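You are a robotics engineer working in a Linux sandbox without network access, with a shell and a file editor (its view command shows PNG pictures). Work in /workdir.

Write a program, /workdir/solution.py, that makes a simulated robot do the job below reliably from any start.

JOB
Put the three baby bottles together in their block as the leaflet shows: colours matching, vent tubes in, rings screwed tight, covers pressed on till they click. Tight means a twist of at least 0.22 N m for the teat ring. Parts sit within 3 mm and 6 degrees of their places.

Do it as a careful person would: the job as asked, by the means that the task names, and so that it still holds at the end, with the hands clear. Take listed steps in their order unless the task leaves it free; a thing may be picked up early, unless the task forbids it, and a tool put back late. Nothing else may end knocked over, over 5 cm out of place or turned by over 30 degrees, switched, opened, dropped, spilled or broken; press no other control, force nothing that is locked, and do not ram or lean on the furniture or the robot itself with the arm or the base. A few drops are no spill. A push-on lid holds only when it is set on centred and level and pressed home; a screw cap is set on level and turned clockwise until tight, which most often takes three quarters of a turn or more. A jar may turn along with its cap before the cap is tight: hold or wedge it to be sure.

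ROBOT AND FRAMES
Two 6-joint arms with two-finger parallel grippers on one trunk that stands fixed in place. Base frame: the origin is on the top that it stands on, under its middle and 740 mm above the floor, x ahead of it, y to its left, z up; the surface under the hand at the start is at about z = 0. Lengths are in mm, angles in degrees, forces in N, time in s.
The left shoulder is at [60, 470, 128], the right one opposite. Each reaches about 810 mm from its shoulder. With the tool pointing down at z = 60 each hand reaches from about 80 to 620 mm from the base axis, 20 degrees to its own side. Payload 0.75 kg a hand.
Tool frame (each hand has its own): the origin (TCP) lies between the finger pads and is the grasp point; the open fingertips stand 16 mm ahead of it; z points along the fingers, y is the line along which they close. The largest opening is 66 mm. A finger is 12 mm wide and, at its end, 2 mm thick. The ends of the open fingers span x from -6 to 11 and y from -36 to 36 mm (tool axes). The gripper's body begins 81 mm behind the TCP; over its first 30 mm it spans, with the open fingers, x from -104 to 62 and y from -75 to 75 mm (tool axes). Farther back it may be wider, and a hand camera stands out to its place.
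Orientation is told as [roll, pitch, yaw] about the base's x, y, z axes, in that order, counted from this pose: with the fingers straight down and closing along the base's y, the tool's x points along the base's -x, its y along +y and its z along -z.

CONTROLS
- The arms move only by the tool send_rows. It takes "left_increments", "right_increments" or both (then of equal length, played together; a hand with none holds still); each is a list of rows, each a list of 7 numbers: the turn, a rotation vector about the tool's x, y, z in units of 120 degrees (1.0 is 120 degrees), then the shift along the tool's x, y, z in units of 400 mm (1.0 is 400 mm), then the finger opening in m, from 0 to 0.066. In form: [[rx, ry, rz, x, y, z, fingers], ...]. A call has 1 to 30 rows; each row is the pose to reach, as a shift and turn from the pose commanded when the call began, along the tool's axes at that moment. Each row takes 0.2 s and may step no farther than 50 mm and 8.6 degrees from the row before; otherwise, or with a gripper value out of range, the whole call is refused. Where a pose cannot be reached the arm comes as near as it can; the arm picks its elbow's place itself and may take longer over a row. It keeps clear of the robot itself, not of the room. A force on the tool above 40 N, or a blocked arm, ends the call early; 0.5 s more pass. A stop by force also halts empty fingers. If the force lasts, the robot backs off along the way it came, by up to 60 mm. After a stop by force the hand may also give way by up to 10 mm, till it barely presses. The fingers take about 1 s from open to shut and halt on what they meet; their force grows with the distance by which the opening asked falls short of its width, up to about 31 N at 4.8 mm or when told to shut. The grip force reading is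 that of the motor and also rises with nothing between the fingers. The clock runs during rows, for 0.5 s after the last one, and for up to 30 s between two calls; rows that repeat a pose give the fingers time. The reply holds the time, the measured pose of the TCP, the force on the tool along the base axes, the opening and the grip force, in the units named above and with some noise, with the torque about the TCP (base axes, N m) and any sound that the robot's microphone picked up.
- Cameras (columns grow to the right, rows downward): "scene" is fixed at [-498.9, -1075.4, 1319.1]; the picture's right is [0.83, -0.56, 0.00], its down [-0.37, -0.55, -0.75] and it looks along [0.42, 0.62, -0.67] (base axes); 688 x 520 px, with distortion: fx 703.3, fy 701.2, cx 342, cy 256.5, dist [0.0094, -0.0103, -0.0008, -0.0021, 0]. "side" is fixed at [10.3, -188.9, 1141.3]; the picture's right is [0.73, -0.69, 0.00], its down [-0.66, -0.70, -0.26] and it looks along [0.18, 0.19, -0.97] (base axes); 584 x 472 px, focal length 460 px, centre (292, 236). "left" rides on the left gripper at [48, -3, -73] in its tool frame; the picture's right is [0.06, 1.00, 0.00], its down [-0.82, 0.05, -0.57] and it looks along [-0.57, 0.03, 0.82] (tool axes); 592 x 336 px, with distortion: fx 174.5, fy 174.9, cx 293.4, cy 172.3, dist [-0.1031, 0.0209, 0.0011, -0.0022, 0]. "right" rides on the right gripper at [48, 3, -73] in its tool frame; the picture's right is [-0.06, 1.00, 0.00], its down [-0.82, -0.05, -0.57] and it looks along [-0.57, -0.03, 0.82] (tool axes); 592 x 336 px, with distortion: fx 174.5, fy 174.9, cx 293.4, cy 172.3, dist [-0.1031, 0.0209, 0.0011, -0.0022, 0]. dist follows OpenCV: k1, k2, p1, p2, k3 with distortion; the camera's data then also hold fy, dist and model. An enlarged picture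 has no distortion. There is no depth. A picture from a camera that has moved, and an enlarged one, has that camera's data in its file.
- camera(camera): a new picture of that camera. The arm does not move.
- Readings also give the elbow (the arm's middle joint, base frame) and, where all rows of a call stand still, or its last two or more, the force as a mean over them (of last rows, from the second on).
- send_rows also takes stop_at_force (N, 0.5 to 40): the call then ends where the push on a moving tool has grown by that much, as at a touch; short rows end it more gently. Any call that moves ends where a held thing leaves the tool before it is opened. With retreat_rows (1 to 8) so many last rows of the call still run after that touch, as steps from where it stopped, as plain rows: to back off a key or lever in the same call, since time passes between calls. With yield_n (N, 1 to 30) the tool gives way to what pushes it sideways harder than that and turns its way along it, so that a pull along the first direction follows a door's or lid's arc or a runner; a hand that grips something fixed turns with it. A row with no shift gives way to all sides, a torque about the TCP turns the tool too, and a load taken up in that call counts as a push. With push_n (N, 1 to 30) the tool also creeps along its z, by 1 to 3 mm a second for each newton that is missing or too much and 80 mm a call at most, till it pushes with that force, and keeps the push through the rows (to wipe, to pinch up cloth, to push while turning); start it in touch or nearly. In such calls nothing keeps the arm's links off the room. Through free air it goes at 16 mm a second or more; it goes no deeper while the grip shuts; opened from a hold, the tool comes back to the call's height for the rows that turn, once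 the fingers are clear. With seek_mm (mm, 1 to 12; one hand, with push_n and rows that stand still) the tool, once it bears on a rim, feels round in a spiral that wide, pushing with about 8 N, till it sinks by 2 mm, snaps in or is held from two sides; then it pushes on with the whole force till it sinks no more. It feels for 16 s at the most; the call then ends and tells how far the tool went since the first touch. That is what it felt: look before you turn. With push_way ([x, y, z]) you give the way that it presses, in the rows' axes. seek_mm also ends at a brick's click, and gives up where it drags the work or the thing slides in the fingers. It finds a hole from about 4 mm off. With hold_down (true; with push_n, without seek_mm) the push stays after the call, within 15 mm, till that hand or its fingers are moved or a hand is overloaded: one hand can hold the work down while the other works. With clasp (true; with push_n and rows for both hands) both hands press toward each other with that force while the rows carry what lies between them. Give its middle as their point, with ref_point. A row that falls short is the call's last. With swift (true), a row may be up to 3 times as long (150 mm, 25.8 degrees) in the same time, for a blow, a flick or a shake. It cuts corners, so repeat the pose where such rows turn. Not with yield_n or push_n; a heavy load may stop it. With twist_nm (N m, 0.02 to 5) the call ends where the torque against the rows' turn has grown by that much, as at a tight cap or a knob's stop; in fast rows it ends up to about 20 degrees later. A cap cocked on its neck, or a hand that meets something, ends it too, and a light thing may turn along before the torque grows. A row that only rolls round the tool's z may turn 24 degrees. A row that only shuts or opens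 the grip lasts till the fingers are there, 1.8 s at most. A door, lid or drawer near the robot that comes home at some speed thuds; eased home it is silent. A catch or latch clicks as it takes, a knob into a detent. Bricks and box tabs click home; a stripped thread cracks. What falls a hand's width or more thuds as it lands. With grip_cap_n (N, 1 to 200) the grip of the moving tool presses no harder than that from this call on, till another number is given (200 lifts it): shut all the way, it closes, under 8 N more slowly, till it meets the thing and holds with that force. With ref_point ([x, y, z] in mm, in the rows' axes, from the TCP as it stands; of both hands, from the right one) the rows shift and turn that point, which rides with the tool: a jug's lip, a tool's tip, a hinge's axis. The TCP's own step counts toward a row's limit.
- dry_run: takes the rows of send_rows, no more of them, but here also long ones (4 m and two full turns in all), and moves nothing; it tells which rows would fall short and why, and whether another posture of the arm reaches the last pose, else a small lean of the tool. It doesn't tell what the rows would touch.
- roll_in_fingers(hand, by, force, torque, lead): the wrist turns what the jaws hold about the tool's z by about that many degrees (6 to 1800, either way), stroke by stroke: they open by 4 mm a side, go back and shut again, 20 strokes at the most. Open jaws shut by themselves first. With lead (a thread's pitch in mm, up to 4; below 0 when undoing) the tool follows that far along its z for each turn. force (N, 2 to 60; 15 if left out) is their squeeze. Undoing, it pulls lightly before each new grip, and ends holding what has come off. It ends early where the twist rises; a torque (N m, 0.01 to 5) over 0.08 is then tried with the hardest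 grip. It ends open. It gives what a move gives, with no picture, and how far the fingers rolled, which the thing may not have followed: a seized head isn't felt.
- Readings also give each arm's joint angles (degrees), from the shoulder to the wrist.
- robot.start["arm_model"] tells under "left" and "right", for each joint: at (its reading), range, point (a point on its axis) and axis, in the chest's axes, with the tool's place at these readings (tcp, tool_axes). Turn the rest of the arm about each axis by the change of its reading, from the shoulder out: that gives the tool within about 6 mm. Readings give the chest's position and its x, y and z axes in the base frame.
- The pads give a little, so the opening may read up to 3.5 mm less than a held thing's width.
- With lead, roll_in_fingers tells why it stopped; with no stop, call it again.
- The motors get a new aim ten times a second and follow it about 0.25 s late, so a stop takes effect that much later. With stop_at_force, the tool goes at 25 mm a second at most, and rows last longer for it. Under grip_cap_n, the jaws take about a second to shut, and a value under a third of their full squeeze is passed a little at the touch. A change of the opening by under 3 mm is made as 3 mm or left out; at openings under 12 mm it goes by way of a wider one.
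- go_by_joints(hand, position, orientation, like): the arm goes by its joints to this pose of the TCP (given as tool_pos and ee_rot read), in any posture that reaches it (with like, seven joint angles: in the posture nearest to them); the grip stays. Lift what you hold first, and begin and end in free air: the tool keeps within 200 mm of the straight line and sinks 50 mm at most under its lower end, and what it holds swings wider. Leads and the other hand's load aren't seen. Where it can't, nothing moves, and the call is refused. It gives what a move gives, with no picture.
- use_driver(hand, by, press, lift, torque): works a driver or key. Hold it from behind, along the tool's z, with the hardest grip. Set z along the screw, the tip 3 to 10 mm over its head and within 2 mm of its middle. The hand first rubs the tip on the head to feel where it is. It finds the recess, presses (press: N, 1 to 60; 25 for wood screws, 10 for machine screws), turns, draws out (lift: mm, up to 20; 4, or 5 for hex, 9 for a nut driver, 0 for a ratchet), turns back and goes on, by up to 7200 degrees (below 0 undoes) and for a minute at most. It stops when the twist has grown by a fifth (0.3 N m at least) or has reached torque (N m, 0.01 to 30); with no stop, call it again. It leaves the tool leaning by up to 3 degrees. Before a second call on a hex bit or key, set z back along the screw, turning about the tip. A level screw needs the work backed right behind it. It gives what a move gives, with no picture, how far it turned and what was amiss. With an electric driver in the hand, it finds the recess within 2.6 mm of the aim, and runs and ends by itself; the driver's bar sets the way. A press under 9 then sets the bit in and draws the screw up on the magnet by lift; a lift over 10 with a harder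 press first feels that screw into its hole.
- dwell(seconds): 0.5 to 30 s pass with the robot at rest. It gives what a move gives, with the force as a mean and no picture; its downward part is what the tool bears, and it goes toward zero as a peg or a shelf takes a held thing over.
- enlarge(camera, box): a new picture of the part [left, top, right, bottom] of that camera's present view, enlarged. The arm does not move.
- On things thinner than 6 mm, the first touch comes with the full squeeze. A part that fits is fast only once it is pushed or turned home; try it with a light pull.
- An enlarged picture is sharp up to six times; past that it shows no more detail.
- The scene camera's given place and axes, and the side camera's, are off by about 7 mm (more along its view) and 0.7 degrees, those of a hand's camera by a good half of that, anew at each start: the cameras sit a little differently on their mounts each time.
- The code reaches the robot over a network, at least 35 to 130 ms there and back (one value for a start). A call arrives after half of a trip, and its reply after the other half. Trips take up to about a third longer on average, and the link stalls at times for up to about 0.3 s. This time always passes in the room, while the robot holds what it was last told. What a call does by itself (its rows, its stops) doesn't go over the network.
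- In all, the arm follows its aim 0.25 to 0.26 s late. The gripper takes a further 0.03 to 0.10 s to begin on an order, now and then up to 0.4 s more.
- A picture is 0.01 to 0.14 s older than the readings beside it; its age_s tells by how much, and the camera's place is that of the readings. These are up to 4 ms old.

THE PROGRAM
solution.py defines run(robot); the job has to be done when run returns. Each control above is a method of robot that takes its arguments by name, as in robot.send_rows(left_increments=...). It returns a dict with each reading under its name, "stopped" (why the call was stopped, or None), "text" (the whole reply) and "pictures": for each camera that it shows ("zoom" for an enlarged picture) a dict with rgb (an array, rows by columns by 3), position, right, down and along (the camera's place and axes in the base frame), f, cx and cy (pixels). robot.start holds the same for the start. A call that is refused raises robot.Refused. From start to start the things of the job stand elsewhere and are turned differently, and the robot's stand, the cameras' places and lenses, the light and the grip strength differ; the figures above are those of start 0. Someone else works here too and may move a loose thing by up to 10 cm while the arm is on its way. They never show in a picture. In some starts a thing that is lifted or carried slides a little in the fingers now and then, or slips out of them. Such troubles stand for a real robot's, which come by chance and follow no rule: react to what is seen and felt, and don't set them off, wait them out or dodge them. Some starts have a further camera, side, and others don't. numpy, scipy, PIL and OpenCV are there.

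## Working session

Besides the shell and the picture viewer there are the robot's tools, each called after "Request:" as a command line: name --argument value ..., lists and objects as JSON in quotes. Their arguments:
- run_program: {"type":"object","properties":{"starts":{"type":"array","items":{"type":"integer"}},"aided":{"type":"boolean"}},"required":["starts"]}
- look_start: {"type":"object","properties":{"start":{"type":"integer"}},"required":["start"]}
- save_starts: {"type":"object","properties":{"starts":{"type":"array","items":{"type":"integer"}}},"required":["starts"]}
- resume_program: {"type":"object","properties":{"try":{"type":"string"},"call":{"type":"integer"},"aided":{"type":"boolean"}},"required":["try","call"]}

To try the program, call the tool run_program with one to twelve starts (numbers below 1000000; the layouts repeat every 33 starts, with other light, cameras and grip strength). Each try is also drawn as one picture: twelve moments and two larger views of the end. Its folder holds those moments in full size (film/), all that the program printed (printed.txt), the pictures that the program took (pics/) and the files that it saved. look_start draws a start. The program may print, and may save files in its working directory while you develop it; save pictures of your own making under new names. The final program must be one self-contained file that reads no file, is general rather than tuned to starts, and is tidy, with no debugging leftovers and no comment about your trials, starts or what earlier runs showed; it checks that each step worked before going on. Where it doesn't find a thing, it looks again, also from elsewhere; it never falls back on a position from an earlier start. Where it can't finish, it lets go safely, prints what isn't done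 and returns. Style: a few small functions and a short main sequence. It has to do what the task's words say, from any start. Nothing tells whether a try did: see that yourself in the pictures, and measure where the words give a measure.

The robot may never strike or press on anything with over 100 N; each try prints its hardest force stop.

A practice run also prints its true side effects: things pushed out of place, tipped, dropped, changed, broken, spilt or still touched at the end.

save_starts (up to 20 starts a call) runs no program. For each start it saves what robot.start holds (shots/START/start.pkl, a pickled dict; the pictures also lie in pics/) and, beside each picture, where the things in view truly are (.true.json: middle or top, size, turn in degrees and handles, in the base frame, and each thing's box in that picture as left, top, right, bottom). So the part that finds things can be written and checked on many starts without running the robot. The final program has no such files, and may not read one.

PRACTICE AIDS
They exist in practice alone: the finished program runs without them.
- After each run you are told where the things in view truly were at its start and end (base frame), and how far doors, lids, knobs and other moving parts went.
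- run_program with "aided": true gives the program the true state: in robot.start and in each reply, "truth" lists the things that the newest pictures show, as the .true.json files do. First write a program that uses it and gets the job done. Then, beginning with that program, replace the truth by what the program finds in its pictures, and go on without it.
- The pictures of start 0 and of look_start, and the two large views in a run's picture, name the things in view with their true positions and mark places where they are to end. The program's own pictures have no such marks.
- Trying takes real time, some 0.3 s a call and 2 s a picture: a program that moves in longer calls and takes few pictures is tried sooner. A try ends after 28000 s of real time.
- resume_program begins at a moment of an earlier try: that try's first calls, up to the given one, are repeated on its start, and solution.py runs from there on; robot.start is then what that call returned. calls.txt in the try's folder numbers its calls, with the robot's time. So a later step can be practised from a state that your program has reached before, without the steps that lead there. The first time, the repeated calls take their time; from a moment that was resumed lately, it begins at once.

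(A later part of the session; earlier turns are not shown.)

```bash
cd /workdir; ls; wc -l src/*.py; cat solution.py | head; ls runs | tail -20
```

```text
__pycache__
build.sh
dev
keep
lg.sh
mk.sh
old021
pics
runs
shots
solution.py
src
start0
v
  291 src/10_geom.py
  330 src/20_vision.py
  146 src/30_arm.py
  188 src/40_plan.py
  103 src/45_search.py
  282 src/50_scene.py
  393 src/60_skills.py
   85 src/70_main.py
 1818 total
import sys
sys.path.insert(0, '/workdir/dev')
from live import run  # 669787cf
054_start671
054_start673
054_start676
054_start681
054_start687
054_start690
056_start671
056_start681
056_start84
057_start671
057_start681
057_start84
058_start70
058_start71
058_start72
059_start681
059_start73
059_start74
059_start76
059_start77
```

```bash
cd /workdir; cat src/50_scene.py
```

```text
# ---------------------------------------------------------------- the scene

# The spread of a thing that has just been found, and the play of a thing, by how it rests.
FLAT, ANYHOW, ALOFT = [40, 40, .3, .1, .1, 20], [40, 40, 5, 5, 5, 20], [40, 40, 15, 10, 10, 20]
SLIDING, TUMBLING, SEATED = np.array([(2, 2, 0, 0, 0, 1), (2, 2, 1.5, 1.5, 1.5, 1), (.5, .5, 0, 0, 0, 0)])
GRIPPED = np.array([1.5, .5, 1.5, 1, 2.5, 1])
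SURE = 2


class Scene:
    """The arms, and all that is known about the things on the table."""

    def __init__(self, robot):
        self.robot, self.belief = robot, Belief()
        self.arms = [Arm(robot, self.belief, side) for side in ('left', 'right')]
        kinds = ([('block', 'wood'), ('stand', 'white'), ('leaflet', 'white')]
                 + [(kind, colour) for kind in ('bottle', 'ring') for colour in COLOURS]
                 + [('tube', 'blue'), ('cover', 'white')] * 3)
        self.things = [Thing(self.belief, kind, colour) for kind, colour in kinds]
        self.block, self.leaflet = self.things[0], self.things[2]
        self.sought, self.marks = list(self.things), np.zeros((len(POCKETS), len(COLOURS)))

    def parts(self, kind):
        return [thing for thing in self.things if thing.kind == kind]

    def lose(self, thing):
        thing.attach(None, thing.pose(), ANYHOW)
        thing.credit = 0

    def doubt(self, thing):
        """Marks a thing to be looked at again."""
        thing.credit = min(thing.credit, 1)

    def shake(self, thing, amount):
        self.belief.loosen(thing.slot, amount * thing.play)

    def grasp(self, arm, thing):
        """Notes that the fingers have shut on a part, which centres it between them."""
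        local = inv(arm.tool.pose()) @ thing.pose()
        local = aligned(local, unit(local[:3, 2] * (1, 0, 1)))
        local[1, 3] = 0
        thing.attach(arm.tool, local, [1, .3, 1, .5, 1.5, .5])
        arm.held, thing.play, thing.credit = thing, GRIPPED, SURE + 1

    def expect(self, thing, parent, local, sigma):
        thing.attach(parent, local, sigma)
        thing.play = TUMBLING

    def release(self, arm, holder):
        thing, arm.held = arm.held, None
        local = inv(holder.pose()) @ thing.pose() if holder else thing.pose()
        self.expect(thing, holder, local, [1.5, 1.5, 2, 2, 2, 2])

    def settle(self, thing, seat, slack):
        """Notes that a part rests level on its seat, about this near to its middle."""
        self.belief.observe(thing, thing.parent, like(thing.local, seat), np.diag([1 / slack] * 2 + [5, 8, 8, 0]))
        thing.play = SEATED

    def others(self, *left_out):
        return [(thing.kind, thing.pose()) for thing in self.things if thing.known() and thing not in left_out]

    def obstacles(self, *left_out):
        fixed = [('mast', pose((-10, 0, 0)))] + [('shoulder', arm.origin) for arm in self.arms]
        return fixed + self.others(*left_out, *[arm.held for arm in self.arms])

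    def look(self, arm, box=None, wanted=()):
        """Takes a picture, follows the known things in it and searches it for the wanted ones."""
        reply = self.robot.enlarge(camera=arm.side, box=box) if box else self.robot.camera(camera=arm.side)
        view = View(reply['pictures']['zoom' if box else arm.side], arm.camera, arm.gains)
        if not arm.held and not box:
            arm.fingers.gap = arm.gap
            fit = Fit(view, arm.fingers, arm.fingers.pose(), self.belief.spread(arm.fingers, arm.camera), [])
            if fit.share > .5:
                self.accept(view, arm.fingers, fit)
        view.cover_fingers(arm.tool.pose(), arm.gap)
        for thing in self.things:
            thing.shown, thing.seen = 0, False
        near = [thing for thing in self.things if thing.known() and norm(thing.place() - view.eye) < 650]
        if np.trace(self.belief.spread(arm.camera)[3:, 3:]) > 1.5:
            near.sort(key=lambda thing: -self.fit(view, thing).worth(thing))
        for thing in filter(Thing.known, near):
            if not self.turn_round(view, thing):
                self.follow(view, thing)
        self.discover(view, [thing for thing in wanted if not thing.credit])
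        if self.block.seen and not any(bottle.handled for bottle in self.parts('bottle')):
            self.read_marks(view)
        return view

    def accept(self, view, thing, fit):
        self.belief.observe(thing, view.camera, fit.seen, fit.root)
        view.update()
        thing.seen = True

    def fit(self, view, thing, plays=1):
        spread = self.belief.spread(thing, view.camera) + np.diag((plays * thing.play + [.7, .7, .7, .3, .3, .3]) ** 2)
        return Fit(view, thing, thing.pose(), spread, self.others(thing))

    def turn_round(self, view, thing):
        """Whether this is a lying bottle that fits the picture better end for end, and is now believed to lie so."""
        if thing.kind != 'bottle' or thing.parent or tilt(thing.pose()) < 45:
            return False
        spread, others = np.diag([5, 5, 5, 4, 4, 4]) ** 2, self.others(thing)
        kept, turned = (Fit(view, thing, T, spread, others) for T in (thing.pose(), thing.pose() @ END_FOR_END))
        better = turned.shown > .7 and turned.share > max(kept.share + .05, thing.convincing)
        if better:
            thing.attach(None, turned.T, 3 * GRIPPED)
        return better

    def follow(self, view, thing):
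        """Fits a thing near where it is believed to be, or else a little farther off, and keeps count of its credit."""
        self.shake(thing, .05)
        fit, convincing = self.fit(view, thing), thing.convincing
        away, overhead = norm(view.eye - thing.place()), unit(view.eye - thing.place())[2] > .6
        if fit.share < convincing + .1 * thing.perched() and fit.shown > .4 and away < 280:
            wide = max([self.fit(view, thing, 4)] + self.tipped(view, thing), key=lambda other: other.share)
            if wide.share > max(.92 * convincing, fit.share + .12):
                if tilt(inv(wide.guess) @ fit.guess) > 5:
                    thing.attach(thing.parent, inv(thing.outer()) @ wide.guess, 3 * GRIPPED)
                fit = wide
        thing.shown = fit.shown
        enough = convincing * (.7 if thing.parent else .75 if thing.credit >= SURE else .92)
        if fit.share > enough and fit.met > 12 and fit.stretch < 5:
            surprise = self.belief.surprise(thing, view.camera, fit.seen, fit.root)
            if surprise > 4 and (overhead or thing.credit < SURE):
                self.shake(thing, 2)
                surprise = self.belief.surprise(thing, view.camera, fit.seen, fit.root)
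            fit.root /= max(surprise / 3.5, 1) ** 2
            self.accept(view, thing, fit)
            if norm(view.eye - thing.seen_from) > 60 and fit.shown > .45:
                thing.credit, thing.seen_from = min(thing.credit + 1, SURE + 1), view.eye
        elif fit.shown > .55 and overhead and (view.resolves(thing.place()) or fit.share < .68 * convincing):
            if not thing.parent or thing.credit < SURE:
                thing.credit -= 1
                if not thing.credit:
                    self.lose(thing)

    def tipped(self, view, thing):
        """Fits of a part at the angles by which it may have tipped on its seat or turned between the pads."""
        guesses = thing.pose() @ TURNS[::6] @ spin(1, 17) if thing.perched() else []
        if any(arm.held is thing and arm.camera is view.camera for arm in self.arms):
            guesses = thing.outer() @ pose(PINCH) @ spin(1, [-48, -32, -16, 16, 32, 48]) @ pose(-PINCH) @ thing.local
        fits = [Fit(view, thing, guess, np.diag([4, 4, 4, 5, 5, 5]) ** 2, self.others(thing)) for guess in guesses]
        return [fit for fit in fits if fit.shown > .4 and fit.met]

    def discover(self, view, wanted):
        """Searches a picture for things whose places are unknown."""
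        hopeless = set()
        for thing in wanted:
            if thing.handled and self.find_on_seat(view, thing) or (thing.kind, thing.colour) in hopeless:
                continue
            if not self.find_loose(view, thing):
                hopeless.add((thing.kind, thing.colour))

    def find_loose(self, view, thing):
        """Whether a thing shows on the table or, if it is elusive, on or against something else."""
        fallen = thing.handled or thing.elusive or thing.kind == 'tube'
        ways = [([(lean, 0) for lean in RESTS[thing.kind]], ANYHOW) if fallen else ([(0, 0)], FLAT)]
        riders = [(part.kind, inv(thing.pose()) @ part.pose()) for part in self.things if part.rides_on(thing)]
        for rests, sigma in ways + [(PROPPED, ALOFT)] * thing.elusive:
            fit = search(view, thing, self.others(), rests, riders)
            if fit:
                thing.attach(None, fit.guess, sigma)
                thing.credit, thing.seen_from, thing.play = 1, view.eye, TUMBLING if fallen else SLIDING
                self.accept(view, thing, fit)
                break
        return thing.seen

    def free_seats(self, thing):
        """The empty seats of the sort that this part belongs on, each with its holder."""
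        taken = [other.place() for other in self.parts(thing.kind) if other.known()]
        for holder in filter(Thing.known, self.parts(thing.holder.kind)):
            for x in POCKETS if holder is self.block else [0]:
                seat = pose((x, 0, thing.seat[2, 3]))
                if all(norm(place - carry(holder.pose(), seat[:3, 3])) > 30 for place in taken):
                    yield holder, seat

    def find_on_seat(self, view, thing):
        """Whether a part that has slipped shows on its own seat or on another, if only askew."""
        for holder, seat in self.free_seats(thing):
            guess = holder.pose() @ seat @ pose(4 * UP)
            fit = Fit(view, thing, guess, np.diag([5, 5, 6, 8, 8, 1]) ** 2, self.others())
            if fit.share > .9 * thing.convincing and fit.shown > .5 and fit.stretch < 4 and view.resolves(guess[:3, 3]):
                self.expect(thing, holder, inv(holder.pose()) @ guess, ANYHOW)
                thing.credit, thing.seen_from = 1, view.eye
                self.accept(view, thing, fit)
                break
        return thing.seen

    def read_marks(self, view):
        """Adds up which colours show on the block's top beside each pocket."""
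        for votes, x in zip(self.marks, POCKETS):
            points = carry(self.block.pose(), [(x + dx, y, 30) for dx in range(-20, 21, 5) for y in (-37, 37)])
            for kind, T in self.others(self.block):
                points = points[~blocks_view(kind, T, points, view.eye)]
            pixels = view.project(points)
            votes += [sample(view.share(colour) * view.open, pixels).sum() for colour in COLOURS]

    def pocket(self, colour):
        """Where the pocket that is marked with this colour lies along the block."""
        order = max(itertools.permutations(range(3)), key=lambda order: self.marks[order, range(3)].sum())
        return POCKETS[order[COLOURS.index(colour)]]

    def go(self, arm, T):
        """Takes a hand to a pose by a free way, with the other arm parked."""
        for other in self.arms:
            if other is not arm and not other.parked:
                self.park(other)
        self.travel(arm, T)

    def travel(self, arm, T):
        arm.parked = False
        ceiling = 135 if self.leaflet.credit else 280
        for _ in range(2):
            arm.fly(route(arm, T, self.obstacles(), ceiling))
            if norm(arm.miss(T)) < 14:
                return
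        raise Trouble('the %s arm did not get there' % arm.side)

    def park(self, arm):
        self.travel(arm, pose(arm.origin[:3, 3] + (210, 0, 190)) @ DOWN)
        arm.parked = True


# ---------------------------------------------------------------- looking round

ZOOMS = ([40, 0, 336, 168], [256, 0, 552, 168])
SPOTS = ((230, 60), (380, 260), (470, 480), (250, 520), (130, 290))


class Missing(Trouble):
    """Something is nowhere to be found."""


def inspect(scene, spot, turn=0, height=310, arms=None):
    """Looks at a spot from above, with the arm that does so most easily, and searches for what is missing."""
    def stance(arm):
        x, y = spot[:2] - arm.origin[:2, 3]
        return (*vantage(arm, spot, np.arctan2(y, x) / DEG + turn, height, scene.obstacles()), arm)

    cost, T, arm = min(map(stance, arms or scene.arms), key=lambda option: option[0] + option[2].parked)
    if np.isfinite(cost):
        scene.go(arm, T)
        for box in (None, *ZOOMS):
            scene.look(arm, box, scene.sought)


def survey(scene, turn):
    """Looks all over the table, for as long as something is missing."""
    for arm, side in zip(scene.arms, (1, -1)):
        for x, y in SPOTS:
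            if not all(thing.credit for thing in scene.sought):
                inspect(scene, np.array([x, side * y, 0.]), turn * side, arms=[arm])


def confirm(scene, turn):
    """Looks at the last known place of each thing that is in doubt."""
    for thing in scene.sought:
        if thing.credit < SURE and thing.seen_from.any():
            inspect(scene, carry(thing.pose(), MIDDLE[thing.kind] * UP) * LEVEL, turn, 310 if thing.parent else 270)


def locate(scene):
    """Makes sure of the place of every thing, by looking from more and more sides."""
    for turn in (0, 70, -70, 140, -140):
        confirm(scene, turn + 45)
        confirm(scene, turn - 45)
        survey(scene, turn)
        if all(thing.credit >= SURE for thing in scene.sought):
            return
        for thing in scene.sought:
            if thing.credit < SURE:
                thing.convincing = max(.94 * thing.convincing, .8 * CONVINCING[thing.kind])
                thing.elusive = thing.kind in RESTS and bool(thing.seen_from.any())
        if turn:
            scene.sought = [thing for thing in scene.sought if thing.credit or thing.kind not in ('stand', 'leaflet')]
    missing = {thing.kind for thing in scene.sought if not thing.credit}
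    if missing:
        raise Missing('a %s is nowhere to be seen' % ' and a '.join(missing))
    for thing in scene.sought:
        thing.credit = max(thing.credit, SURE)
```

```bash
cd /workdir; cat src/60_skills.py src/70_main.py
```

```text
# ---------------------------------------------------------------- picking and placing

class Hold:
    """A way to hold a part: the fingertips' height on it, its width there, the opening before and the squeeze."""

    def __init__(self, tips, width, opening, squeeze, leans=range(-60, 61, 10)):
        self.width, self.opening, self.squeeze = width, opening, squeeze
        self.grips = np.array([grip(tips, lean) for lean in leans])


ACROSS, UPSIDE_DOWN = (-110, -90, -70, 70, 90, 110), (-150, -135, -120, 120, 135, 150)
HOLDS = dict(bottle=[Hold(96, 37, 58, 200, range(-30, 61, 10)), Hold(58, 54.4, 66, 200, (-90, -70, -55, 55, 70, 90))],
             tube=[Hold(77.5, 14, 27, 18)] + [Hold(z, 7.6, 24, 18, ACROSS) for z in (12, 30, 48)],
             ring=[Hold(4, 49.5, 66, 200), Hold(6, 49.5, 66, 200, (-110, -90, 90, 110))],
             cover=[Hold(14, 48, 66, 16), Hold(18, 48, 66, 16, UPSIDE_DOWN)])
# How a part goes onto its seat: the seat's height in the holder, the height on the part of what has to line up,
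# the heights over the seat at which the hand pauses to look, and the steps down: each with the height that
# is aimed at and the height above which a rim has stopped the part.
SEATS = dict(bottle=(8, 0, (50, 28), [(18.5, 20.5), (13.5, 15.3), (-1.5, 5)]),
             tube=(41.5, 70.5, (90, 2.2), []),
             ring=(105.5, 0, (45, 15), [(5.7, 7.6), (1.2, 3.3), (-1.5, 3.3)]),
             cover=(11, 0, (60, 14), [(2, 5), (-1, 5)]))
ON_TABLE = (50, 9), [(-2, np.inf)]
NEARBY = np.mgrid[-5:5.1:.5, -5:5.1:.5, :1].reshape(3, -1).T
PEEKS = np.vstack([0 * UP] + [circle(radius, z, 8) for radius in (35, 60) for z in (0, 25)])


def sight(scene, arm, thing):
    """Looks at a thing that the hand works on, and makes sure that it shows."""
    scene.look(arm)
    if not thing.seen:
        scene.doubt(thing)
        raise Trouble('a %s is not where it was' % thing.kind)


def check_load(scene, arm):
    """Makes sure that the held part is still there, and sees how it sits in the fingers."""
    if arm.gap < 3:
        raise Trouble('a %s has slipped' % arm.held.kind)
    scene.shake(arm.held, .3)
    return scene.look(arm)


def near(arm, T):
    off = step_between(arm.tool.pose(), T)
    return norm(off[:3]) < 7 and norm(off[3:]) < 2.5


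def reach_for(scene, arm, thing, tool, opening):
    """Brings the open fingers round a thing, to a tool pose that keeps to it as its estimate improves."""
    before = thing.pose()
    target = lambda back: like(before, thing.pose()) @ inv(before) @ tool @ pose(-back * UP)
    arm.opening = opening
    scene.go(arm, target(HOVER))
    sight(scene, arm, thing)
    if not near(arm, target(HOVER)):
        arm.glide(target(HOVER))
        sight(scene, arm, thing)
    others = scene.obstacles(thing)
    if clearance(arm, arm.joints(np.array([target(back) for back in (30, 12, 0)])), others, opening)[0].min() < 0:
        raise Trouble('a %s is hemmed in' % thing.kind)
    arm.glide(target(22))
    sight(scene, arm, thing)
    arm.home_in(target(0), PINCH, 2.2)


def pick(scene, arm, thing, hold, tool, lift):
    reach_for(scene, arm, thing, tool, hold.opening)
    thing.handled = True
    arm.shut(hold.squeeze)
    if not hold.width - 4.5 < arm.gap < hold.width + 2.5:
        scene.shake(thing, 2)
        scene.doubt(thing)
        raise Trouble('the fingers missed a %s' % thing.kind)
    scene.grasp(arm, thing)
    arm.heard = ''
    arm.glide(shifted(arm.tool.pose(), lift))
    check_load(scene, arm)


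def peek(scene, arm, view, holder, spot):
    """Looks at a spot on the holder, from a little aside if the load hides it in this view."""
    load, now = arm.held, arm.tool.pose()
    rims = circle(27, 0, 16) + spot - PEEKS[:, None]
    shown = [sample(view.open, view.project(rim)) * ~blocks_view(load.kind, load.pose(), rim, view.eye) for rim in rims]
    q = arm.joints(shifted(now, [PEEKS / 2, PEEKS]))
    room = clearance(arm, q, scene.obstacles(), arm.gap, load)[0].min(0)
    best = np.argmin(strain(q[1]) + crowding(room) + norm(PEEKS) / 40 - 10 * np.mean(shown, 1))
    if best:
        arm.glide(shifted(now, PEEKS[best]))
    for thing in scene.things:
        if holder in (thing, thing.parent) and thing.kind != 'bottle':
            scene.shake(thing, 6 if thing.kind == 'tube' else 1.5)
    check_load(scene, arm)
    if scene.block.shown > .18 and not (holder.seen or scene.block.seen):
        sight(scene, arm, scene.block)


def hop(arm, T, point, height):
    """Lifts the load a little, and lowers it slowly to this height over a tool pose."""
    levels = np.r_[np.arange(arm.miss(T, point)[2] + 1.9, height, -2.5), height]
    path = [shifted(arm.tool.pose(), 1.9 * UP)] * 2 + [shifted(T, z * UP) for z in (levels[0], *levels)]
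    arm.follow(arm.joints(np.array(path)), True)


def feel_down(scene, arm, T, point, steps, lead):
    """Lowers the load to a tool pose in steps. Where a rim stops it, it hops on to where the seat most likely is."""
    odds, drift = bell(norm(NEARBY), 1.8), 0 * UP
    for height, limit in steps:
        for _ in range(arm.held.patience):
            aside = NEARBY[np.argmax(odds)] + lead
            hop(arm, shifted(T, aside - drift), point, height)
            landed, above = arm.miss(T, point) * LEVEL, arm.miss(T, point)[2]
            drift += .25 * (landed - aside)
            apart = norm(NEARBY + lead - landed)
            if above < limit:
                break
            odds *= 1 - .8 * bell(apart, 1.2)
            check_level(scene, arm)
        else:
            arm.held.patience += 4
            raise Trouble('a %s does not go onto its seat' % arm.held.kind)
        odds, lead = odds * bell(apart, 2.5), 0 * UP


def check_level(scene, arm):
    check_load(scene, arm)
    if tilt(arm.held.pose()) > 5.5:
        raise Trouble('a %s has tipped in the fingers' % arm.held.kind)


def flange_lead(scene, holder):
    """The shift that centres a ring over the flange of a tube that lies askew on the neck of this bottle."""
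    offsets = [(carry(tube.pose(), 70.5 * UP) - carry(holder.pose(), 112 * UP)) * LEVEL
               for tube in scene.parts('tube') if holder and tube.parent is holder]
    return sum((offset * ramp(norm(offset), 0, 2.5) for offset in offsets), 0 * UP)


def put(scene, arm, holder, seat, tool):
    """Sets the held part down on a seat in the holder's frame, or on the table, and lets go."""
    thing = arm.held
    mate, (high, low), steps = SEATS[thing.kind][1:] if holder else (MIDDLE[thing.kind], *ON_TABLE)
    goal = lambda: holder.pose() @ seat if holder else seat
    target = lambda height: shifted(like(thing.pose(), goal()) @ inv(thing.local), height * UP)
    point = lambda: carry(thing.local, mate * UP)
    scene.go(arm, shifted(tool, high * UP))
    view = check_load(scene, arm)
    if holder:
        peek(scene, arm, view, holder, carry(goal(), mate * UP))
    if tilt(inv(tool) @ target(0)) > 14:
        raise Trouble('a %s has turned in the fingers' % thing.kind)
    if not near(arm, target(high)):
        arm.glide(target(high))
    arm.glide(target(low))
    check_load(scene, arm)
    arm.home_in(target(low), point(), 1.5 if steps else 1.1)
    feel_down(scene, arm, target(0), point(), steps, flange_lead(scene, holder))
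    if holder and steps:
        check_level(scene, arm)
    let_go(scene, arm, holder)
    sight(scene, arm, thing)


def let_go(scene, arm, holder=None):
    """Opens the fingers and draws them back."""
    if arm.held:
        scene.release(arm, holder)
    arm.open_to(min(arm.gap + 16, OPEN))
    arm.glide(arm.tool.pose() @ pose(-HOVER * UP))


class Errand:
    """Taking one part to a seat: in one grasp, or else with a stop on the table."""
    STOPOVER = 9

    def __init__(self, scene, thing, holder):
        self.scene, self.thing, self.holder = scene, thing, holder
        x = scene.pocket(thing.colour) if holder is scene.block else 0
        self.seat, self.holds = pose((x, 0, SEATS[thing.kind][0])), HOLDS[thing.kind]
        self.goal, self.obstacles = holder.pose() @ self.seat, scene.obstacles(thing)
        self.rise = SEATS[thing.kind][2][0] * UP
        self.lift = self.rise if thing.parent else way_out(thing.kind, thing.pose(), self.obstacles)

    def costs(self, T, lift):
        """The cost of meeting the part at T, for each arm and grip."""
        return np.array([np.concatenate([visits(arm, T, hold.grips, lift, hold.opening, self.obstacles)[0].min(1)
                                         for hold in self.holds]) for arm in self.scene.arms])

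    def first(self):
        return self.costs(self.thing.pose(), self.lift)

    def last(self):
        return self.costs(self.goal, self.rise) + [self.qualm(held) for hold in self.holds for held in hold.grips]

    def qualm(self, held):
        """The extra cost of seating the part with this grip: a bottle finds its pocket best when held from above."""
        return 3 * self.STOPOVER * (self.thing.kind == 'bottle' and tilt(held) < 135)

    def on_table(self, lean):
        """Poses of the part at this tilt on free spots of the table."""
        rests = spin(2, np.arange(0, 360, 60 if lean else 360)) @ resting(self.thing.kind, lean)
        return [shifted(rest, spot) for spot in free_spots(self.obstacles, 6 if lean else 12) for rest in rests]

    def stopovers(self):
        """Poses on the table: each with the costs of meeting the part there and of taking it on from there."""
        kind, lean = self.thing.kind, tilt(self.thing.pose())
        poses = self.on_table(RESTS[kind][1]) if kind == 'tube' or lean > 45 else []
        poses += self.on_table(0) if kind != 'tube' and lean < 140 else []
        there = [self.costs(T, ON_TABLE[0][0] * UP) for T in poses]
        return [(T, costs, (costs + self.last).min() + self.STOPOVER) for T, costs in zip(poses, there)]

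    def fetch(self):
        """Picks the part up with the arm and grasp that make the whole errand easiest, and returns that arm."""
        total = self.first + self.last
        if total.min() > self.first.min() + self.last.min() + self.STOPOVER:
            total = np.min([total] + [self.first + costs + rest for _, costs, rest in self.stopovers], 0)
        total = np.minimum(total, self.first + 99)
        if not np.isfinite(total.min()):
            self.scene.doubt(self.thing)
            raise Trouble('a %s cannot be grasped' % self.thing.kind)
        side, index = np.unravel_index(np.argmin(total), total.shape)
        arm, (hold, chosen) = self.scene.arms[side], [(hold, g) for hold in self.holds for g in hold.grips][index]
        costs, tools = visits(arm, self.thing.pose(), chosen[None], self.lift, hold.opening, self.obstacles)
        self.thing.holder, self.thing.seat = self.holder, self.seat
        pick(self.scene, arm, self.thing, hold, tools[0, np.argmin(costs)], self.lift)
        return arm

    def deliver(self, arm, aside=False):
        """Puts the held part on its seat if this grasp allows it, else aside on the table."""
        def option(holder, seat, T, lift, rest):
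            costs, tools = visits(arm, T, inv(self.thing.local)[None], lift, arm.gap + 16, self.obstacles)
            costs = costs[0] + (np.nan_to_num(arm.joints(tools[0])[:, 5] - arm.q[5]) / 200) ** 2
            return costs.min() + rest, holder, seat, tools[0, np.argmin(costs)]

        extra = np.inf if aside else self.qualm(inv(self.thing.local))
        options = [option(self.holder, self.seat, self.goal, self.rise, extra)]
        if options[0][0] > 2 * self.STOPOVER:
            options += [option(None, T, T, ON_TABLE[0][0] * UP, min(rest, 99)) for T, _, rest in self.stopovers]
        for lean in (60, 40, 20, 0):
            if not np.isfinite([option[0] for option in options]).any():
                options += [option(None, T, T, ON_TABLE[0][0] * UP, 0) for T in self.on_table(lean)]
        cost, *where = min(options, key=lambda option: option[0])
        if not np.isfinite(cost):
            raise Trouble('there is nowhere to put a %s' % self.thing.kind)
        put(self.scene, arm, *where)

    def done(self):
        """Whether the part sits squarely on its seat."""
        thing, mate = self.thing, SEATS[self.thing.kind][1] * UP
        if thing.parent is not self.holder or thing.turned:
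            return thing.parent is self.holder
        off = inv(self.seat) @ thing.local
        if (carry(off, mate) - mate)[2] > (6.5 if thing.kind == 'ring' else 4.5) or tilt(off) > 5:
            return False
        if thing.kind in ('bottle', 'tube'):
            self.scene.settle(thing, self.seat, .6 if thing.kind == 'bottle' else 20)
        return norm((thing.local - self.seat)[:2, 3]) < (3.2 if thing.kind == 'tube' else 4)


def install(scene, thing, holder):
    """Takes a part to its seat on the holder."""
    for _ in range(4):
        errand = Errand(scene, thing, holder)
        if errand.done():
            return
        errand.deliver(next((arm for arm in scene.arms if arm.held is thing), None) or errand.fetch())
    raise Trouble('a %s does not sit right' % thing.kind)


# ---------------------------------------------------------------- screwing and pressing

TIGHT_HEIGHT, FULL_TURN, SEATED_TWIST = 100.5, 640, .2
# The strokes that tighten a ring: the twist (N m) that ends each, and the push aside (N) that wedges the bottle.
# The twist starts well above the 0.22 N m of a tight ring, and comes down as long as the bottle turns along.
FIRM_STROKES = [(.4, 0), (.4, 8), (.4, -8), (.33, 8), (.33, -8), (.26, 8), (.26, -8), (.26, 0), (.26, 8), (.26, -8)]


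def check_square(thing):
    if thing.perched() and tilt(thing.local) > 8:
        raise Trouble('a %s sits askew' % thing.kind)


def stroke_for(scene, ring):
    """The arm, grip, first tool pose and angle of the longest clockwise stroke on a ring."""
    options = []
    for arm, lean in itertools.product(scene.arms, (0, -8, 8, -16, 16, -26, 26)):
        held = grip(14.5, lean, (.5, 0, 13))
        costs, tools = (a[0, ::-1] for a in visits(arm, aligned(ring.pose(), UP), held[None], 0 * UP, 58,
                                                   scene.obstacles(ring)))
        q = arm.joints(tools)
        onward = (costs < 30) & np.roll(costs < 30, -1) & (np.abs(np.roll(q, -1, 0) - q).max(1) < 30)
        steps = [np.argmin(np.r_[np.roll(onward, -i), False]) for i in range(len(q))]
        first = np.argmax(steps)
        if steps[first] >= 4:
            merit = min(steps[first], 20) - abs(lean) - np.median(np.roll(costs, -first)[:steps[first]])
            options.append((merit - arm.parked, arm, held, tools[first], 10 * steps[first]))
    if not options:
        raise Trouble('a ring is out of reach')
    return max(options, key=lambda option: option[0])[1:]


def swing(T, held, angle, pace):
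    """Tool poses that turn clockwise from T about the axis of what the tool grips."""
    return T @ inv(held) @ spin(2, -np.linspace(0, angle, int(angle / pace) + 2)) @ held


def grip_ledge(arm):
    """Shuts the fingers on the narrow upper part of a ring, so that their tips stand just over its wide part."""
    for _ in range(7):
        arm.shut(200)
        if 39.5 < arm.gap < 43.4:
            return
        if arm.gap < 42:
            arm.open_to(46)
            arm.press(10)
        else:
            higher = shifted(arm.tool.pose(), 3.5 * UP)
            arm.open_to(58)
            arm.glide(higher)
    raise Trouble('the fingers missed a ring')


def stroke(scene, arm, ring, held, stance, angle, twist=None, aside=0):
    """Turns a ring once, pushing its bottle into the pocket, then goes back and centres the hand on it anew.

    The stance is the stroke's first tool pose, about the ring's place. Tells whether the ring resisted the twist.
    """
    force, pace = (34, 2) if twist else (18, 7)
    grip_ledge(arm)
    arm.press(force)
    path = joints_for(swing(frames(arm.q)[6], held, angle, pace))
    if aside:
        arm.press(force, path[:1], aside)
    stopped = arm.press(force, path, aside, **(dict(twist_nm=twist) if twist else {}))
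    arm.press(0)
    arm.open_to(58)
    arm.fly(arm.joints(swing(shifted(stance, ring.place()), held, 0 if stopped and twist else angle, 20)[::-1]))
    scene.expect(ring, ring.parent, ring.local, [1.5, 1.5, 2, 1.5, 1.5, 1])
    sight(scene, arm, ring)
    arm.home_in(shifted(stance, ring.place()), PINCH, 1.3)
    return 'torque' in (stopped or '')


def screw(scene, ring):
    """Turns a ring down its thread, and on till it has twice withstood more than the twist of a tight one."""
    if not ring.turned:
        scene.settle(ring, ring.seat, 1)
    arm, held, tool, span = stroke_for(scene, ring)
    turn = functools.partial(stroke, scene, arm, ring, held, shifted(tool, -ring.place()))
    reach_for(scene, arm, ring, tool, 58)
    check_square(ring)
    while ring.turned < FULL_TURN:
        angle = min(span, FULL_TURN - ring.turned)
        ring.turned += angle
        turn(angle)
    for _ in range(10):
        if turn(min(span, 50), SEATED_TWIST):
            break
    withstood = 0
    for twist, aside in FIRM_STROKES:
        withstood += withstood < 2 and turn(36, twist, aside)
    scene.expect(ring, ring.parent, like(ring.local, pose(TIGHT_HEIGHT * UP)), [.7, .7, 2.5, 2, 2, 1])
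    let_go(scene, arm)
    sight(scene, arm, ring)
    if withstood < 2 or ring.local[2, 3] > TIGHT_HEIGHT + 4 or tilt(ring.local) > 5:
        raise Trouble('a ring is not tight')
    scene.settle(ring, pose(TIGHT_HEIGHT * UP), .4)


def click_on(scene, cover):
    """Presses on a cover with the shut fingertips, harder and harder, till it clicks."""
    grips = np.array([grip(53, lean, (3.2, 0, FINGERTIP)) for lean in range(-30, 31, 10)])
    options = [(*visits(arm, cover.pose(), grips, 0 * UP, 0, scene.obstacles(cover)), arm) for arm in scene.arms]
    costs, tools, arm = min(options, key=lambda option: option[0].min() + 2 * option[2].parked)
    clicked = lambda: any('snap' in each.heard for each in scene.arms)
    reach_for(scene, arm, cover, tools[np.unravel_index(np.argmin(costs), costs.shape)], 0)
    check_square(cover)
    arm.follow(arm.line(shifted(arm.tool.pose(), -10 * UP), 2.5), True)
    for force in (16, 25, 34):
        if not clicked():
            arm.press(force)
    arm.press(0)
    let_go(scene, arm)
    scene.shake(cover, 1)
    sight(scene, arm, cover)
    if not clicked():
        raise Trouble('a cover does not click on')
    scene.settle(cover, cover.seat, .4)


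# ---------------------------------------------------------------- the job

HOLDERS = dict(bottle='block', tube='bottle', ring='bottle', cover='ring')
FASTENINGS = dict(ring=screw, cover=click_on)


def choose(scene, kind):
    """The part of this kind to do next, and its holder: the one that has been begun, or else the easiest."""
    parts = [part for part in scene.parts(kind) if not part.fitted]
    for part in parts:
        if part.handled:
            return part, part.holder
    taken = [part.holder for part in scene.parts(kind) if part.fitted]
    holders = [scene.block] * 3 if kind == 'bottle' else [h for h in scene.parts(HOLDERS[kind]) if h not in taken]
    errands = [Errand(scene, part, holder) for part, holder in zip(parts, holders)]
    costs = np.array([[min((a.first + b.last).min(), 30) for b in errands] for a in errands])
    each = range(len(parts))
    orders = [each] if kind in ('bottle', 'ring') else itertools.permutations(each)
    order = min(orders, key=lambda order: costs[each, order].sum())
    first = np.argmin(costs[each, order])
    return parts[first], holders[order[first]]


def fit_next(scene, kind):
    locate(scene)
    part, holder = choose(scene, kind)
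    install(scene, part, holder)
    if kind in FASTENINGS:
        FASTENINGS[kind](scene, part)
    part.fitted = True
    for arm in scene.arms:
        arm.heard = ''


def recover(scene):
    """Gets the hands clear after a step has failed, and notes what has slipped out of them."""
    for arm in scene.arms:
        if arm.held and arm.gap < 3:
            scene.lose(arm.held)
            arm.held = None
        if not arm.parked:
            with contextlib.suppress(Trouble):
                arm.press(0)
                if arm.held:
                    arm.glide(shifted(arm.tool.pose(), 30 * UP))
                else:
                    let_go(scene, arm)


def withdraw(scene):
    """Sets down what a hand still holds, and takes both hands out of the way."""
    for arm in scene.arms:
        with contextlib.suppress(Trouble):
            if arm.held:
                Errand(scene, arm.held, arm.held.holder).deliver(arm, aside=True)
        with contextlib.suppress(Trouble):
            if not arm.parked:
                scene.park(arm)


def insist(scene, kind):
    """Fits one more part of a kind, in several tries if need be, and now and then with a fresh grasp."""
    for tries_left in range(11, -1, -1):
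        try:
            return fit_next(scene, kind)
        except Trouble as trouble:
            recover(scene)
            if isinstance(trouble, Missing) or not tries_left:
                raise
            if tries_left % 4 == 0:
                withdraw(scene)


def run(robot):
    scene = Scene(robot)
    try:
        for kind in ('bottle', 'tube', 'ring', 'cover'):
            for _ in COLOURS:
                insist(scene, kind)
    except Trouble as trouble:
        print('Stopped, because %s.' % trouble)
        print('Not fitted:', ', '.join(part.colour + ' ' + part.kind for part in scene.things[3:] if not part.fitted))
    withdraw(scene)
```

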